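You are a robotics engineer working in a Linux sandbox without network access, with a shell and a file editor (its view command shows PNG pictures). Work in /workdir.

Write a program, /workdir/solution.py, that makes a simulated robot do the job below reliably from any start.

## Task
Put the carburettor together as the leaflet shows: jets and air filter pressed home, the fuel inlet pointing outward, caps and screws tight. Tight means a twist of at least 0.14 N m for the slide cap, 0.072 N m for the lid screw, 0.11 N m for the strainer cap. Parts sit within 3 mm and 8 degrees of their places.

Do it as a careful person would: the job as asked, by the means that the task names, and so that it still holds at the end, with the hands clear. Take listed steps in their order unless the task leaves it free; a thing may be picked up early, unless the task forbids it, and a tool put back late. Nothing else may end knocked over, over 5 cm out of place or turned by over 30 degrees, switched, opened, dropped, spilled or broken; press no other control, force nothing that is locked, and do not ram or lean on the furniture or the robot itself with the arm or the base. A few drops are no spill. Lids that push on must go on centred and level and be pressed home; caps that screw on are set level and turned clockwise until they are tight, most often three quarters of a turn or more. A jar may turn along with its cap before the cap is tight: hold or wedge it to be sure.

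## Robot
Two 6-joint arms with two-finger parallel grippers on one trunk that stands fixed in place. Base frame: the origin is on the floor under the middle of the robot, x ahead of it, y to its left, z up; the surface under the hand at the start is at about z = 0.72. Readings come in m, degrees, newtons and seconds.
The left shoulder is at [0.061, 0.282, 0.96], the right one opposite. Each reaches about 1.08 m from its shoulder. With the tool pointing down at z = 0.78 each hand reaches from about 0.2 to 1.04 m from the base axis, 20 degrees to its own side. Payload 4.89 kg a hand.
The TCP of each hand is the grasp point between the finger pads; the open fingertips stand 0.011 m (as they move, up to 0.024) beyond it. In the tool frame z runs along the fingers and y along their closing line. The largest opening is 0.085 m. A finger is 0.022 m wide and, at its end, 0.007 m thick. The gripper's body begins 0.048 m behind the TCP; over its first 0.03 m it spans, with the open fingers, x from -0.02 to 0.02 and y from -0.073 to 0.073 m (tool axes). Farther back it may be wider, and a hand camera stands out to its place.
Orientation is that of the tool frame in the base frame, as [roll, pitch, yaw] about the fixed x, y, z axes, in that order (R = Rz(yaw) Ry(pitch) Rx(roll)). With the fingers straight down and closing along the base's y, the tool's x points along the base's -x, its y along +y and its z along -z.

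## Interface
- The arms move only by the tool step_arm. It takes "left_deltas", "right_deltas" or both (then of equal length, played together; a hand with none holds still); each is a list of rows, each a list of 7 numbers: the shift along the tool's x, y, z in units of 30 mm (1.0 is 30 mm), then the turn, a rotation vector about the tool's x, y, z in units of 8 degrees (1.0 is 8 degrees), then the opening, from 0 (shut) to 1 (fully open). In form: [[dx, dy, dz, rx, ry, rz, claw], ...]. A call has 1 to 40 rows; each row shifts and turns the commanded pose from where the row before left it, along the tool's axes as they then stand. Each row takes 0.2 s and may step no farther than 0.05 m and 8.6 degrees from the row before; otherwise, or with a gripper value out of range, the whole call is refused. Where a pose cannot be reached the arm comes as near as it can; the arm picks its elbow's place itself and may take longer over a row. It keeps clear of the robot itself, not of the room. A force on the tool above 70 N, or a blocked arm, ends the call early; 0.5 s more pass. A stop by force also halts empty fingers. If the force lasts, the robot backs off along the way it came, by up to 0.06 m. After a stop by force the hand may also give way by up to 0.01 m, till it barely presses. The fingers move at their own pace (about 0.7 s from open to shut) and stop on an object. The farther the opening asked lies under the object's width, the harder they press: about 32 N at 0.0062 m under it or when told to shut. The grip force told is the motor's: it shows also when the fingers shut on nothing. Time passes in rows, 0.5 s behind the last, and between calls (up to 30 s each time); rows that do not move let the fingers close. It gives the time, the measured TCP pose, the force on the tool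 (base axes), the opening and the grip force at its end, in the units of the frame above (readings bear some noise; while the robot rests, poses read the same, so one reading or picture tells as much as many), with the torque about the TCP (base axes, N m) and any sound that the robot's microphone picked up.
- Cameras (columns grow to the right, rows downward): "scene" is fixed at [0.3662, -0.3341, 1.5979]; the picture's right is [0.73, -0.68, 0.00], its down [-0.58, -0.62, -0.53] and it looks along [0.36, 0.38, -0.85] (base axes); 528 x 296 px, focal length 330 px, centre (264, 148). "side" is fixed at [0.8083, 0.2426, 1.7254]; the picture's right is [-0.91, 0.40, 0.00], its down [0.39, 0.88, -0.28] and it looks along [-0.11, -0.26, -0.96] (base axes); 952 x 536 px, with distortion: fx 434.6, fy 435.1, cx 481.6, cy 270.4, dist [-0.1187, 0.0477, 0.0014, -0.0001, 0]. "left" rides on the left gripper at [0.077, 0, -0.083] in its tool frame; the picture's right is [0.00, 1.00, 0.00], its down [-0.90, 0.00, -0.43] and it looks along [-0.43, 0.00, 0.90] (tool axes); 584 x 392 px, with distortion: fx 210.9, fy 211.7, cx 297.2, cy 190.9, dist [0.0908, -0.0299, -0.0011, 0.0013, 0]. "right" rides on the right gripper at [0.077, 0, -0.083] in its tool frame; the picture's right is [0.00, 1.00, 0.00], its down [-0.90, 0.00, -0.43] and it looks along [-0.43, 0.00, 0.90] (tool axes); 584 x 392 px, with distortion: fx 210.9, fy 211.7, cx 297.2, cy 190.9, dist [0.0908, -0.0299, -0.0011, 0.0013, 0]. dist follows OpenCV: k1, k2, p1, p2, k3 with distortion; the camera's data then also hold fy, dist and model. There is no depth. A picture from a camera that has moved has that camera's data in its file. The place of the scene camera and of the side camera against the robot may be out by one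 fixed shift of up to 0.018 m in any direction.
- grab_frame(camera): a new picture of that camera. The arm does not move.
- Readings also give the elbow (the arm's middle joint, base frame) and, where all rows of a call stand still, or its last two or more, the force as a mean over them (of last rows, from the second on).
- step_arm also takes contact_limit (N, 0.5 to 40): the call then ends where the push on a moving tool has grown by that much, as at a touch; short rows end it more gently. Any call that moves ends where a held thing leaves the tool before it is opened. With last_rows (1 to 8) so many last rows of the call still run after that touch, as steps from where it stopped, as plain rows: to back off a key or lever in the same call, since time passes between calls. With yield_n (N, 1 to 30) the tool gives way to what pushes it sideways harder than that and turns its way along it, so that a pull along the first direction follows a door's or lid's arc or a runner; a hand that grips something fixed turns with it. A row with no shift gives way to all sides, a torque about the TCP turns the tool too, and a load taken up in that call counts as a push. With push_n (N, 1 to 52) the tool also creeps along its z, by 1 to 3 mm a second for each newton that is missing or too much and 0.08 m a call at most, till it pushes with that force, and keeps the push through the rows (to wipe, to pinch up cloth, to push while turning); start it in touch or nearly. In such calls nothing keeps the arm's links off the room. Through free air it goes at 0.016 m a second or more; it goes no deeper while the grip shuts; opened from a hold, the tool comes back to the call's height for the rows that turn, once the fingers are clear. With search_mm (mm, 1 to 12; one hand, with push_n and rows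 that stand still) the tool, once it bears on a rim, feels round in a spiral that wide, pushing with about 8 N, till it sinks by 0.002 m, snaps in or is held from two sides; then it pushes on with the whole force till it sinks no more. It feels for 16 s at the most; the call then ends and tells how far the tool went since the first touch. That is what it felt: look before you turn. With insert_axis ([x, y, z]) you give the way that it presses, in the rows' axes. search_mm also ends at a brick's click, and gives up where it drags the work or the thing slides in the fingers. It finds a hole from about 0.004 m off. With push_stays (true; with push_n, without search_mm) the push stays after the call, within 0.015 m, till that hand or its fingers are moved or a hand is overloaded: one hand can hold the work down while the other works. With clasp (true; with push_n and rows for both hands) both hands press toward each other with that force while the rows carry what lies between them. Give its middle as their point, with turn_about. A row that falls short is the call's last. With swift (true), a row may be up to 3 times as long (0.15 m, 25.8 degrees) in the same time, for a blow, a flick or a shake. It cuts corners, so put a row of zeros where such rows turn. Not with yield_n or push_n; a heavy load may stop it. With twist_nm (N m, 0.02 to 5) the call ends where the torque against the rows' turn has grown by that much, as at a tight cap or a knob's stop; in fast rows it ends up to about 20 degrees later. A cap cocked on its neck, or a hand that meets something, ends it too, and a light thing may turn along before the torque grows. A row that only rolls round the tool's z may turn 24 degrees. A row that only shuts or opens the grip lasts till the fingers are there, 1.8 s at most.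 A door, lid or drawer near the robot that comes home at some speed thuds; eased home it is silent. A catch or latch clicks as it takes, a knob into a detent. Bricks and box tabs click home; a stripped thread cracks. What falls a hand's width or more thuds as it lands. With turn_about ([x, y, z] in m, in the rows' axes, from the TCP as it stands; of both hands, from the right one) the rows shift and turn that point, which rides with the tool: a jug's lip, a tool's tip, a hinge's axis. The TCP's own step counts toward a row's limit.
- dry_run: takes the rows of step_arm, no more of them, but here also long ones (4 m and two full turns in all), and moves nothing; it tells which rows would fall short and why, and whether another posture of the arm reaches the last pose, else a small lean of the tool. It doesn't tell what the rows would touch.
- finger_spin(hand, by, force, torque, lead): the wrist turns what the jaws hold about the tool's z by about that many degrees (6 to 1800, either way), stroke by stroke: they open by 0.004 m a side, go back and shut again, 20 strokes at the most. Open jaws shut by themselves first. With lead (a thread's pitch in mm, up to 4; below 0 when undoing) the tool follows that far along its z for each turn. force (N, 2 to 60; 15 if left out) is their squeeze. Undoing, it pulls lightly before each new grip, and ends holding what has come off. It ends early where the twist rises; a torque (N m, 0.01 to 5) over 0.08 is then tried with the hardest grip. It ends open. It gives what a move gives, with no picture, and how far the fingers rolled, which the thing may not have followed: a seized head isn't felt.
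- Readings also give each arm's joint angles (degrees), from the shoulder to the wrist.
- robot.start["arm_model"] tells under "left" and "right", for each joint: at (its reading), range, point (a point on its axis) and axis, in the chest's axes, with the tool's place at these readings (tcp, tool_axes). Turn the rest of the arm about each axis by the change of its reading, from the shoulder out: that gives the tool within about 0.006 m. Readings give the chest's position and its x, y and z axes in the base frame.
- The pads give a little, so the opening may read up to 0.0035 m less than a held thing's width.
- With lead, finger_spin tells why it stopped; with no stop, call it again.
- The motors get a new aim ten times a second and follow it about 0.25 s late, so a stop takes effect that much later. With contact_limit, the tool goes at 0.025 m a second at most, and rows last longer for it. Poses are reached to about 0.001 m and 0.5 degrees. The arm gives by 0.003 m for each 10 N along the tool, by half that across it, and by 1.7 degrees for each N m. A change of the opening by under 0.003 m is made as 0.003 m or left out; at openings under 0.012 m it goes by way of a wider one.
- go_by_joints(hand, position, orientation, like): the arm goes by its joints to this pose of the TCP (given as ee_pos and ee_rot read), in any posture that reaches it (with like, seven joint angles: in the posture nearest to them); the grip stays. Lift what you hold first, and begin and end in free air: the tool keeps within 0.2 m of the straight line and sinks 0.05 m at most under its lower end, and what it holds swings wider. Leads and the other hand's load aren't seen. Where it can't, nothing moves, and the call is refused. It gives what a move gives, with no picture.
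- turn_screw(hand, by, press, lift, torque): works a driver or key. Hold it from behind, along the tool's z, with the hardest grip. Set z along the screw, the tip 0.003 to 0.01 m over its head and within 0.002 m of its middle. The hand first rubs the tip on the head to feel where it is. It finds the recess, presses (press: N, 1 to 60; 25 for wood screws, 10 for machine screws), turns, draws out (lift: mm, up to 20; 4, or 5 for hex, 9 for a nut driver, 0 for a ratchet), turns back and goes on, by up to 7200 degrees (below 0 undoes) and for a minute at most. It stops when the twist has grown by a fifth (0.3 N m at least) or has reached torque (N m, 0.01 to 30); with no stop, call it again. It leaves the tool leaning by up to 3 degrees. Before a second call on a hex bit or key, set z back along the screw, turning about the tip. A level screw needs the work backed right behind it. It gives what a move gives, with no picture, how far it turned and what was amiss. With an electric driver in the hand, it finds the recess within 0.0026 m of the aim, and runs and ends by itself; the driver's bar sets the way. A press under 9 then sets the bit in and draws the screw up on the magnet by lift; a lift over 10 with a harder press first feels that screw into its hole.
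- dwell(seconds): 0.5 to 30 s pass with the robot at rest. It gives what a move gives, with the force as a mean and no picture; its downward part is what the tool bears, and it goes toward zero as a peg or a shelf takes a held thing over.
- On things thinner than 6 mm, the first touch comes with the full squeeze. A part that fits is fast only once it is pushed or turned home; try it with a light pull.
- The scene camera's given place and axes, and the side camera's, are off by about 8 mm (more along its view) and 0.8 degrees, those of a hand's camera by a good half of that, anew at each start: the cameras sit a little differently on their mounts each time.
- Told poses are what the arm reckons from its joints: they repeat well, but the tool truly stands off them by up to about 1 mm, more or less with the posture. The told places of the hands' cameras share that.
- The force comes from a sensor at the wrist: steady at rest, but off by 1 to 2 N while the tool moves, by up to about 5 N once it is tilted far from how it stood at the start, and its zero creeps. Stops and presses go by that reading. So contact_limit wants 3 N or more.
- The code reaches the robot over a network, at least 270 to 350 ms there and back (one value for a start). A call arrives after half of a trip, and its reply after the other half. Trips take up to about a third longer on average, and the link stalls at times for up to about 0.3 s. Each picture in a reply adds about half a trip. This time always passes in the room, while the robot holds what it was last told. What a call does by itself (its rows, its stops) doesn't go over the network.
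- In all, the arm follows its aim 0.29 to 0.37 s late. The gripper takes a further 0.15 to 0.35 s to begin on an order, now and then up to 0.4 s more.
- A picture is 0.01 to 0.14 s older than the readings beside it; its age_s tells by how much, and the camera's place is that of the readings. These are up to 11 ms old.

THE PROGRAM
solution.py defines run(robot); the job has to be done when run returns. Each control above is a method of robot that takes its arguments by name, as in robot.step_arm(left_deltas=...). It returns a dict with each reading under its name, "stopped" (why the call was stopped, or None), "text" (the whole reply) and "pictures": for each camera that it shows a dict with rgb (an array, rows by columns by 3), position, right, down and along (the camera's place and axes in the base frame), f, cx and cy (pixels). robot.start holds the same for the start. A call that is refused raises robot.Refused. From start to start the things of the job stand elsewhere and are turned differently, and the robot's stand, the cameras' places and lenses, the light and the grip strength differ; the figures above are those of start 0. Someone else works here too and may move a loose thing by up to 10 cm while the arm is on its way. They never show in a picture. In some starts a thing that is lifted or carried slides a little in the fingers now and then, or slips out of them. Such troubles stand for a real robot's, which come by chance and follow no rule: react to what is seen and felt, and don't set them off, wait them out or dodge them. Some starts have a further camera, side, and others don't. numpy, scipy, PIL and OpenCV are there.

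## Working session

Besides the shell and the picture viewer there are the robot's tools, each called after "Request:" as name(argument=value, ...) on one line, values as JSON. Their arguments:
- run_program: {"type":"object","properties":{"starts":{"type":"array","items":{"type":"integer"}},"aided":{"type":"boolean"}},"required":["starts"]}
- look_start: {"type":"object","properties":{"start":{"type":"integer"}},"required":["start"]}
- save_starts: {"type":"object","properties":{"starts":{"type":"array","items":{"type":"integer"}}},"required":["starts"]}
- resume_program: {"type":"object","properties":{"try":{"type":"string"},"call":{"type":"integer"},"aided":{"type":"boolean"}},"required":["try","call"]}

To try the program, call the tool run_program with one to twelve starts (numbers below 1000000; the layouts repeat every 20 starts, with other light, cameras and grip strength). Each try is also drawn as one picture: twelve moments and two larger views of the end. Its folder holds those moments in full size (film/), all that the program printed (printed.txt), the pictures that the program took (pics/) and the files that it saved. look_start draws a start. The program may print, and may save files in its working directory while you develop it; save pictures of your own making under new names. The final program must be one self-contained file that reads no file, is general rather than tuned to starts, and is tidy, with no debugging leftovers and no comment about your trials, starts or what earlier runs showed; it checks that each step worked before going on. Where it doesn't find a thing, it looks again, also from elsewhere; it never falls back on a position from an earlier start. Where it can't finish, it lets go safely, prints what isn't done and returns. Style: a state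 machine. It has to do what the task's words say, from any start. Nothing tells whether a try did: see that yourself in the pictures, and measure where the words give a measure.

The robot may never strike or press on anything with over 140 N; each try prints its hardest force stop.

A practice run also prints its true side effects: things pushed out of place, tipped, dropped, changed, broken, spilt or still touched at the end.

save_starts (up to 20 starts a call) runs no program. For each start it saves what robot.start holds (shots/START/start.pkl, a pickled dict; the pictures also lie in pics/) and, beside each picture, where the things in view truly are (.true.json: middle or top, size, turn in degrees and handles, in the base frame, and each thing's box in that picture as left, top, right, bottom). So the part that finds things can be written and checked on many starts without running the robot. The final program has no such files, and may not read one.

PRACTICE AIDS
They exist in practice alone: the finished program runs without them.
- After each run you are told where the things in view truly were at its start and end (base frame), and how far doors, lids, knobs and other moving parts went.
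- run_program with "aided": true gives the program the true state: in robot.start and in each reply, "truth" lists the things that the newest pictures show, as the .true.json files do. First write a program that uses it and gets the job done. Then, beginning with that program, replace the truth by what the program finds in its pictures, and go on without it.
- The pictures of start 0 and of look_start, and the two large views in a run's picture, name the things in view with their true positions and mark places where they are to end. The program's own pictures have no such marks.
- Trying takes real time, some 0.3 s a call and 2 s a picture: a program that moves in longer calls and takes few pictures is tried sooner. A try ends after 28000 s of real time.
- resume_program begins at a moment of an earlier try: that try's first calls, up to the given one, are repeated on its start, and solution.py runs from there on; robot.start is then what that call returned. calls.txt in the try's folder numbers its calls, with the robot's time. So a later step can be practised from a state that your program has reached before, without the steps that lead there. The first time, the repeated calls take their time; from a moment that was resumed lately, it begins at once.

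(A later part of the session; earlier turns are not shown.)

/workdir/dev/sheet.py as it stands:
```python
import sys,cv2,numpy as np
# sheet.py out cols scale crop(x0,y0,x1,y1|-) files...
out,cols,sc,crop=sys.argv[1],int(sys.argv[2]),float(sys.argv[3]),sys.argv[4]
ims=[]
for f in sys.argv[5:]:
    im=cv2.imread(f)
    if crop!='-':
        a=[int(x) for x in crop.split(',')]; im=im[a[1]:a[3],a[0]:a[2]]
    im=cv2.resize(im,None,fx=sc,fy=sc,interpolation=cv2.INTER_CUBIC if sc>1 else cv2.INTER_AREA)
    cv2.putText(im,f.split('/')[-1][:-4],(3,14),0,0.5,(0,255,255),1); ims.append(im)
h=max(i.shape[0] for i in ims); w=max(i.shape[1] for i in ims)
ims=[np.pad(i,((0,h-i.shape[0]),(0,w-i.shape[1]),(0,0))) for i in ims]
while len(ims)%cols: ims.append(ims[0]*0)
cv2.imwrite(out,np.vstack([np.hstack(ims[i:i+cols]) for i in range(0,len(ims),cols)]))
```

```bash
cd /workdir && d=$(ls -d runs/* | tail -1); cat $d/log.txt | cut -c1-200 | grep -v '^stopped'; python3 dev/sheet.py tmp/a.png 2 1 - $d/n*.png
```

```text
674 drive screwdriver  t=0 real=0
      [679 turn_screw] turned: 564.0
      [680 turn_screw] turned: 645.0
      [681 turn_screw] turned: 681.0 | stopped: the twist has grown
   682: twist 0.01 253.65 
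   683: twist 0.06 253.65 
   684: twist 0.12 253.65 
   685: twist 0.22 253.75 
   TRUE lid screw [30.1 53.6 80.4] 93.0 0 [71. 89.]
   TRUE lid screw [-29.9  53.6  76.4] 78.0 0 [67. 85.]
   692: press -3.87 -3.87 [0.1 0.4 0.6] t_elbow: [0.3148, -0.2221, 1.2359]
right joints allow a turn about the tool's z of: [180.0, -160.0]
chest position: [-0.0, -0.0, 0.9599]
chest axes: [[1.0, 0.0, 0.0], [0.0, 1.0, 0.0], [0.0, 0.0, 1.0]] 
693 carry screwdriver  t=1814 real=157
693 align screwdriver  t=1814 real=157
   703: held 2 0.73 [-0.4  2.4 -0.8]mm [ 0.4 -0.3 -0. ]deg  | err [2.  4.7 1.7] tilt 1/87
704 drive screwdriver  t=1851 real=179
      [709 turn_screw] turned: 542.0
      [710 turn_screw] turned: 966.0
      [711 turn_screw] turned: 705.0 | stopped: the twist has grown
   712: twist -0.01 256.75 
   713: twist 0.06 256.75 
   714: twist 0.19 256.75 
   TRUE lid screw [30.1 53.6 76.4] 70.0 0 [67. 85.]
   TRUE lid screw [-29.9  53.6  76.4] 78.0 0 [67. 85.]
   725: press -4.17 -4.17 [0.4 0.1 0.9] t_elbow: [0.3481, -0.2169, 1.1979]
right joints allow a turn about the tool's z of: [170.0, -180.0]
chest position: [-0.0, -0.0, 0.9599]
chest axes: [[1.0, 0.0, 0.0], [0.0, 1.0, 0.0], [0.0, 0.0, 1.0]] 
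726 carry screwdriver  t=2046 real=340
726 put_back screwdriver  t=2046 real=340
   736: passing 2 0.77 [ -1.2  -7.5 -10.2]mm [ 0.9  0.3 -0.4]deg  | err [ 0.1  5.3 -3.6] tilt 43/42
   742: taker False [ 0.23  1.23 -0.3 ] 
752 locate screwdriver  t=2116 real=381
   759: locate 3 0.23 0.68 2.76  | err [-0.2  1.8 -4.5] tilt 86/0
759 pick screwdriver  t=2134 real=389
759 choose screwdriver  t=2134 real=389
759 locate strainer  t=2134 real=389
   769: locate 3 0.36 0.81 1.09  | err [-0.1  0.7 -0.5] tilt 0/0
769 pick strainer  t=2164 real=400
   769: grip left ready 24.00 0 0.01 False 
   776: pre-grasp 0.63 0.64 
   777: approach False 0.35 
780 carry strainer  t=2192 real=407
780 align strainer  t=2192 real=407
   788: held 2 0.89 [-2.   1.7 -1.2]mm [ 2.2  2.3 -0. ]deg  | err [ 0.1  0.5 -2. ] tilt 3/0
END 789 insert real=424
```

```bash
cd /workdir && ls src dev && wc -l src/*.py
```

```text
dev:
ba.py
base0.py
base1.py
cam.py
common.py
dv.py
e1.py
e10.py
e11.py
e2.py
e3.py
e4.py
e5.py
e6.py
e7.py
e8.py
e9.py
fitshape.py
mk.sh
ov.py
rect.py
sheet.py

src:
a_head.py
b_shapes.py
c_vision.py
d_find.py
e_arm.py
f_parts.py
g_skills.py
h_machine.py
   97 src/a_head.py
  262 src/b_shapes.py
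  280 src/c_vision.py
  222 src/d_find.py
  303 src/e_arm.py
  192 src/f_parts.py
  255 src/g_skills.py
  262 src/h_machine.py
 1873 total
```

```bash
cd /workdir && cat src/a_head.py src/b_shapes.py
```

```text
"""Assembles the carburettor in the order of its leaflet.

The hand cameras are calibrated on the carburettor body. Every part is found by fitting a model of
its shape to several pictures, stood upright where needed, measured again in the fingers, fitted by
feel and then checked. Lengths are in metres, except in the shape tables, which are in millimetres.
"""
import copy
import itertools
from dataclasses import dataclass, field

import cv2
import numpy as np
from scipy.optimize import least_squares
from scipy.spatial.transform import Rotation

MM = 0.001
X, Y, Z = np.eye(3)
RANDOM = np.random.default_rng(1)


class Trouble(Exception):
    """A step went wrong in a way that another look and another try may cure."""


# --------------------------------------------------------------------------------------- geometry

def unit(v):
    v = np.asarray(v, float)
    return v / (np.linalg.norm(v, axis=-1, keepdims=True) + 1e-12)


def length(v):
    return np.linalg.norm(v, axis=-1)


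def dot(a, b):
    return np.sum(a * b, axis=-1)


def angle(a, b):
    return np.degrees(np.arccos(np.clip(dot(unit(a), unit(b)), -1, 1)))


def heading(degrees):
    a = np.radians(degrees)
    return np.stack([np.cos(a), np.sin(a), 0 * a], -1)


def turn(axis, degrees):
    return Rotation.from_rotvec(unit(axis) * np.radians(degrees)).as_matrix()


def swing(a, b):
    """The smallest rotation that takes direction a to direction b."""
    axis = np.cross(a, b)
    return turn(axis if length(axis) > 1e-9 else np.cross(a, [0.6, 0.8, 0.0]), angle(a, b))


def frame(z, toward_x):
    """Axes, as columns, with the given z and with x as near as may be to the other direction."""
    z = unit(z)
    y = unit(np.cross(z, toward_x))
    return np.stack([np.cross(y, z), y, z + 0 * y], -1)


class Pose:
    """A rigid placement: position p and axes R."""

    def __init__(self, p=(0, 0, 0), R=np.eye(3)):
        self.p, self.R = np.array(p, float), np.array(R, float)

    def __call__(self, points):
        return np.asarray(points) @ self.R.T + self.p

    def __mul__(self, other):
        return Pose(self(other.p), self.R @ other.R)

    def local(self, points):
        return (np.asarray(points) - self.p) @ self.R

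    def inverse(self):
        return Pose(-self.R.T @ self.p, self.R.T)

    def shifted(self, by):
        return Pose(self.p + by, self.R)

    def nudged(self, step):
        """Moved by step[:3] and turned in place by the rotation vector step[3:]."""
        return Pose(self.p + step[:3], Rotation.from_rotvec(step[3:]).as_matrix() @ self.R)

    def step_to(self, other):
        return np.r_[other.p - self.p, Rotation.from_matrix(other.R @ self.R.T).as_rotvec()]

    @property
    def axis(self):
        return self.R[:, 2]


# ----------------------------------------------------------------------------------------- shapes

NOTHING, BRASS, GREY, CREAM, RED, GREEN, WOOD, DARK = range(8)


class Piece:
    """A flat section drawn out from z0 to z1: a disc or ring, a box, or the two-eared flange."""

    EAR_SPAN, EAR_RADIUS = 30 * MM, 7 * MM

    def __init__(self, kind, size, z0, z1, colour, bore=0.0, at=(0, 0, 0), along=Z, edges=True, mouths=(1,),
                 bore_span=(-999, 999), bevel=0.0):
        self.kind, self.size, self.bevel = kind, np.multiply(size, MM), bevel * MM
        self.bore, self.bore_span = bore * MM, np.multiply(bore_span, MM)
        self.z0, self.z1, self.colour, self.edges = z0 * MM, z1 * MM, colour, edges
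        self.pose = Pose(np.multiply(at, MM), swing(Z, along))
        self.mouths = [(self.z0, self.z1)[end] for end in mouths]
        self.rings = {}
        self.cage = self.skin(max(4 * MM, np.max(self.size) / 8))

    def distance(self, points):
        """Distance to the surface, below zero inside."""
        q = self.pose.local(points)
        x, y = np.abs(q[..., 0]), np.abs(q[..., 1])
        if self.kind == "box":
            a, b = x - self.size[0], y - self.size[1]
            d = np.hypot(np.maximum(a, 0), np.maximum(b, 0)) + np.minimum(np.maximum(a, b), 0)
        elif self.kind == "flange":
            s = (self.size[0] - self.EAR_RADIUS) / self.EAR_SPAN
            t = np.clip(x - y * s / np.sqrt(1 - s * s), 0, self.EAR_SPAN)
            d = np.hypot(x - t, y) - (self.size[0] - s * t)
            d = np.maximum(d, self.size[1] - np.hypot(x - self.EAR_SPAN, y))
        else:
            d = np.hypot(x, y) - self.size
        z = q[..., 2]
        d, h = d + self.bevel, np.maximum(self.z0 - z, z - self.z1) + self.bevel
        d = np.hypot(np.maximum(d, 0), np.maximum(h, 0)) + np.minimum(np.maximum(d, h), 0) - self.bevel
        if self.bore:
            low, high = self.bore_span
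            d = np.maximum(d, np.minimum(self.bore - np.hypot(x, y), np.minimum(z - low, high - z)))
        return d

    def loops(self, spacing):
        """The section's outlines as (points, outward normals, is a hole)."""
        if spacing not in self.rings:
            self.rings[spacing] = self.trace(spacing)
        return self.rings[spacing]

    def trace(self, spacing):
        def hull(centres, radii):
            n = heading(np.arange(0.25, 360, 0.5))
            k = np.argmax(n @ centres.T + radii, 1)
            ring = centres[k] + n * radii[k, None]
            ring = np.vstack([ring, ring[:1]])
            run = np.r_[0, np.cumsum(length(np.diff(ring, axis=0)) + 1e-9)]
            at = np.linspace(0, run[-1], max(12, int(run[-1] / spacing)), endpoint=False) + 1e-4
            before, after = (np.stack([np.interp(at + e, run, c) for c in ring.T], -1) for e in (0, 1e-4))
            return before, np.cross(unit(after - before), Z)

        holes = [(0 * X, self.bore)] if self.bore else []
        if self.kind == "box":
            outer = hull(self.corners(), np.full(4, 1e-5))
        elif self.kind == "flange":
            ears = np.outer([0, -1, 1], X * self.EAR_SPAN)
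            outer = hull(ears, np.array([self.size[0], self.EAR_RADIUS, self.EAR_RADIUS]))
            holes += [(ear, self.size[1]) for ear in ears[1:]]
        else:
            outer = hull(np.zeros((1, 3)), np.array([self.size]))
        inner = [hull(centre[None], np.array([radius])) for centre, radius in holes]
        return [(*outer, False)] + [(points, -normals, True) for points, normals in inner]

    def skin(self, spacing):
        """Points spread over the outer wall."""
        levels = np.linspace(self.z0, self.z1, 2 + int((self.z1 - self.z0) / spacing))
        ring = self.loops(spacing)[0][0]
        if self.kind == "box":
            ring = np.vstack([ring, self.corners()])
        return self.pose((ring + levels[:, None, None] * Z).reshape(-1, 3))

    def corners(self):
        return np.array(list(itertools.product((-1, 1), (-1, 1), (0,)))) * np.r_[self.size, 0]

    def contours(self, eye, spacing):
        """Points and tangents of the rims and side lines that may show as edges from the eye."""
        eye = self.pose.local(eye)
        points, tangents = [], []
        for ring, normals, is_hole in self.loops(spacing):
            for z, outward in ((self.z0, -Z), (self.z1, Z)):
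                sight = eye - ring - z * Z
                endwise, sideways = dot(sight, outward)[:, None], dot(sight, normals)[:, None]
                grazed = np.where(endwise * sideways < 0, abs(endwise) * normals + abs(sideways) * outward,
                                  normals + outward)
                if not is_hole or (endwise[0] > 0 and z in self.mouths):
                    points.append(ring + z * Z + (0 if is_hole else self.bevel) * (unit(grazed) - normals - outward))
                    tangents.append(np.cross(Z, normals))
        ring, normals, _ = self.loops(spacing / 8)[0]
        facing = dot(eye - ring, normals) > 0
        levels = np.arange(self.z0 + self.bevel + spacing / 2, self.z1 - self.bevel, spacing)
        for corner in ring[facing != np.roll(facing, 1)]:
            points.append(corner + levels[:, None] * Z)
            tangents.append(np.tile(Z, (len(levels), 1)))
        return self.pose(np.vstack(points)), np.vstack(tangents) @ self.pose.R.T


def disc(diameter, z0, z1, colour, bore=0.0, **more):
    return Piece("disc", diameter / 2, z0, z1, colour, bore / 2, **more)


def box(x, y, z, colour=DARK, **more):
    size, middle = (np.ptp(x) / 2, np.ptp(y) / 2), (np.mean(x), np.mean(y), 0)
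    return Piece("box", size, min(z), max(z), colour, at=middle, **more)


def flange(width, hole, z0, z1, colour, bore=0.0, **more):
    return Piece("flange", (width / 2, hole / 2), z0, z1, colour, bore / 2, **more)


@dataclass
class Outline:
    """Edge points of a shape seen from one side, with the colours to be expected on both sides."""
    points: np.ndarray
    normals: np.ndarray
    inner: np.ndarray
    outer: np.ndarray

    def __getitem__(self, keep):
        return Outline(self.points[keep], self.normals[keep], self.inner[keep], self.outer[keep])


class Shape:
    """A solid made of pieces. A round one looks alike from all sides of its z axis; a smooth one has no creases."""

    def __init__(self, *pieces, is_round=True, is_smooth=False, spacing=1.5 * MM):
        self.pieces, self.is_round, self.is_smooth, self.spacing = pieces, is_round, is_smooth, spacing
        self.skin = np.vstack([piece.skin(np.clip(np.max(piece.size) / 3, 2 * MM, max(spacing, 2 * MM)))
                               for piece in pieces])
        self.middle = np.round((self.skin.min(0) + self.skin.max(0)) / 2, 4)
        self.reach = length(self.skin - self.middle).max()
        self.bounds = self.skin.min(0) - 0.03, self.skin.max(0) + 0.03
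        self.feelers = self.skin[RANDOM.permutation(len(self.skin))[:400]]
        self.outlines = {}

    def distance(self, points):
        return np.min([piece.distance(points) for piece in self.pieces], 0)

    def gap_to(self, points):
        """The distance to the nearest of the points, up to 3 cm."""
        near = points[np.all((points > self.bounds[0]) & (points < self.bounds[1]), 1)]
        return min(0.03, self.distance(near).min()) if len(near) else 0.03

    def cast(self, eye, targets):
        """For rays from the eye through the targets: the range and colour of the first surface."""
        rays = unit(targets - eye)
        centre = dot(self.middle - eye, rays)
        ranges, colours = np.maximum(centre - self.reach, 0.01), np.full(len(rays), NOTHING)
        live = np.flatnonzero(length(eye + rays * centre[:, None] - self.middle) < self.reach)
        while len(live):
            gaps = np.array([piece.distance(eye + rays[live] * ranges[live, None]) for piece in self.pieces])
            hit = gaps.min(0) < 0
            colours[live[hit]] = np.array([piece.colour for piece in self.pieces])[gaps.argmin(0)[hit]]
            ranges[live] += np.where(hit, 0, np.maximum(gaps.min(0), 0.6 * MM))
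            live = live[~hit & (ranges[live] < centre[live] + self.reach)]
        return np.where(colours == NOTHING, np.inf, ranges), colours

    def outline(self, eye):
        """The edges that show from the eye, which is given in the shape's own axes."""
        found = [piece.contours(eye, self.spacing) for piece in self.pieces if piece.edges]
        points, tangents = (np.vstack(column) for column in zip(*found))
        normals = unit(np.cross(tangents, points - eye))
        depth = length(points - eye)
        near = np.maximum(*[self.cast(eye, points + s * 0.2 * MM * normals)[0] for s in (-1, 1)])
        keep = (near > depth - 1.2 * MM) & (self.distance(points) > -0.2 * MM)
        points, normals, silhouette = points[keep], normals[keep], np.isinf(near[keep])
        (_, inner), (_, outer) = (self.cast(eye, points + s * 0.9 * MM * normals) for s in (-1, 1))
        flip = inner == NOTHING
        found = Outline(points, np.where(flip[:, None], -normals, normals),
                        np.where(flip, outer, inner), np.where(flip, inner, outer))
        return found[(found.inner != NOTHING) & (silhouette | (found.outer != NOTHING))
                     & ~(self.is_smooth & (found.inner == found.outer))]

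    def stock_outline(self, key, count=60):
        """Points, normals, colours and relative length of the outline from a direction on a coarse grid."""
        if key not in self.outlines:
            polar, bearing = np.radians(10 * key[0] + 5), 20 * key[1]
            whole = self.outline(self.middle + 0.17 * (np.sin(polar) * heading(bearing) + np.cos(polar) * Z))
            weight = np.cumsum(np.where(whole.outer == whole.inner, 0.5, 1.0))
            few = whole[np.searchsorted(weight, (np.arange(count) + 0.5) * weight[-1] / count)]
            extent = weight[-1] * self.spacing / (2 * np.pi * self.reach)
            self.outlines[key] = (np.float32(few.points - self.middle), np.float32(few.normals), few.inner, extent)
        return self.outlines[key]


SLIDE = Shape(disc(19, 0, 36, BRASS, bore=12.2, bore_span=(14, 99), bevel=1))
SPRING = Shape(disc(11, 0, 32, GREY, bore=8.5, mouths=(0, 1), bevel=0.5))
SLIDE_CAP = Shape(disc(34, 0, 13.5, GREY, bore=25, bore_span=(-1, 11), mouths=(0,), bevel=1.5),
                  disc(8.8, 13.5, 22, BRASS))
MAIN_JET = Shape(disc(5.3, 0, 23, BRASS, bevel=1), disc(11, 23, 37, BRASS, bevel=1))
IDLE_JET = Shape(disc(4, 0, 16, BRASS, bevel=0.7), disc(8, 16, 29, BRASS, bevel=0.7))
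FLOAT = Shape(disc(30, 0, 25, CREAM, bevel=2), disc(3, 25, 34, BRASS))
GASKET = Shape(flange(48, 5.5, 0, 1.5, RED, bore=36.5), is_round=False)
LID = Shape(flange(47.6, 5.5, 0, 5, GREY), disc(39, 1, 8.3, GREY, bevel=1), disc(22.4, 8.3, 22.8, GREY),
            disc(18.2, 22.8, 32, GREY, bore=13.4), disc(6.6, 11, 32, BRASS, at=(0, 0, 13), along=Y, bevel=1), is_round=False)
SCREW = Shape(disc(4.1, 0, 14.5, GREY, bevel=0.4), disc(8.7, 14, 17, GREY), disc(8.6, 14.1, 18.3, GREY, bevel=1.3),
              spacing=MM)
STRAINER = Shape(disc(12, 0, 2, CREAM, bevel=0.4), disc(11, 2, 18, GREY), disc(12, 18, 20, CREAM, bevel=0.4))
STRAINER_CAP = Shape(disc(26, 0, 19, BRASS, bore=19, bore_span=(-1, 16), mouths=(0,), bevel=1.3))
FILTER = Shape(disc(34, 0, 14, DARK), disc(56, 14, 17, GREY, bevel=0.7), disc(53, 17, 40, RED),
               disc(56, 40, 43, GREY, bevel=0.7))
SCREWDRIVER = Shape(disc(4, 0, 13, DARK, bevel=1), disc(4.6, 13, 104, GREY), disc(25.8, 103, 128, GREEN, bevel=7),
                    disc(24.8, 113, 128, GREEN), disc(25.5, 128, 138, DARK), disc(29, 138, 147, DARK),
                    disc(31.5, 147, 194, DARK), disc(31.4, 174, 207.5, GREEN, bevel=15), is_smooth=True, spacing=2 * MM)

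# The body's origin lies on the board under the slide's tower; x points to the leaflet, y to the chamber.
CHAMBER, INTAKE, MAIN_BOSS, IDLE_BOSS = (0, 54, 0), (-52, 0, 0), (14, -34, 0), (-14, -34, 0)
BODY = Shape(
    box((-72, 72), (-90, 90), (0, 8), GREEN), box((41, 49), (-25, 25), (8, 68), GREEN),
    disc(24.2, 77, 85.5, GREY, bore=19.6), disc(27, 25, 77, GREY, bore=19.6, mouths=()),
    flange(48, 4.7, 67, 73.3, GREY, bore=34, at=CHAMBER), disc(35.6, 73.3, 76.8, GREY, bore=32, at=CHAMBER),
    disc(38, 25, 67, GREY, bore=32, at=CHAMBER, mouths=()),
    disc(15.2, 30, 64.5, GREY, bore=5.8, at=MAIN_BOSS), disc(15.2, 30, 64.5, GREY, bore=4.2, at=IDLE_BOSS),
    disc(27.2, 40, 72.3, GREY, bore=21.8, at=INTAKE),
    disc(27, -55, 41, GREY, at=(0, 0, 40), along=X, edges=False),
    box((-22, 22), (-42, 36), (20, 30), GREY, edges=False), box((-21, 21), (-82, -48), (7, 8), GREY, edges=False),
    is_round=False, spacing=2 * MM)
FITTINGS = [Shape(piece) for piece in (
    disc(14, 0, 25, WOOD, at=(-5, -150, 0)), disc(11, 0, 17, WOOD, at=(-5, -200, 0)),
    disc(22, 0, 7, WOOD, at=(65, -205, 0)), disc(23, 0, 6, WOOD, at=(-35, 250, 0)),
    disc(17.5, 0, 6, WOOD, at=(-35, 150, 0)), disc(17.5, 0, 6, WOOD, at=(-35, 195, 0)),
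    box((26, 34), (210, 240), (0, 12), WOOD), box((66, 74), (210, 240), (0, 12), WOOD),
    box((-82, -72), (-20, 20), (0, 7), WOOD), box((72, 82), (-20, 20), (0, 7), WOOD),
    box((-20, 20), (-100, -90), (0, 7), WOOD), box((-20, 20), (90, 100), (0, 7), WOOD))]
BOARD = box((-150, 120), (-390, 390), (-12, 0), WOOD)
BENCH = box((-400, 600), (-1200, 560), (-100, -12))
WALL = box((-900, 900), (552, 700), (-100, 1500))
CLUTTER = [box((-290, -50), (-1200, -470), (-12, 195)), box((-50, 500), (-1200, -520), (-12, 135)),
           box((-290, 500), (-1200, -600), (-12, 255))]
LEAFLET = box((0, 100), (-212, 212), (-2, 308))
LEAFLET_SHAPE = Shape(LEAFLET, spacing=50 * MM)
BOARD_THICKNESS = 12 * MM
LEAFLET_LEAN = 30


def finger_reach(width):
    """How far the fingertips stand beyond the TCP at this opening."""
    return np.sqrt((57.5 * MM) ** 2 - (width / 2 - 5.7 * MM) ** 2) - 33 * MM


def gripper(width, known={}):
    """The gripper in the tool frame, from the pads back to the wrist, with the camera last."""
    half = round(width / MM) / 2
    if half not in known:
        end = finger_reach(2 * half * MM) / MM
        finger = [((-11, 11), (half, half + 7.5), (end - 38, end)),
                  ((-10, 10), (half, half + 13.5), (end - 38, end - 7)),
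                  ((-14, 14), (half, half + 32), (end - 58, end - 36)),
                  ((-20, 20), (max(half - 8, 0), max(half + 34, 54)), (-60, end - 52))]
        pieces = [box(x, np.multiply(y, side), z) for x, y, z in finger for side in (-1, 1)]
        known[half] = Shape(*pieces, box((-20, 20), (-75, 75), (-98, -48)), disc(78, -200, -75, DARK),
                            box((58, 103), (-21, 21), (-124, -82)), is_round=False, spacing=8 * MM)
    return known[half]
```

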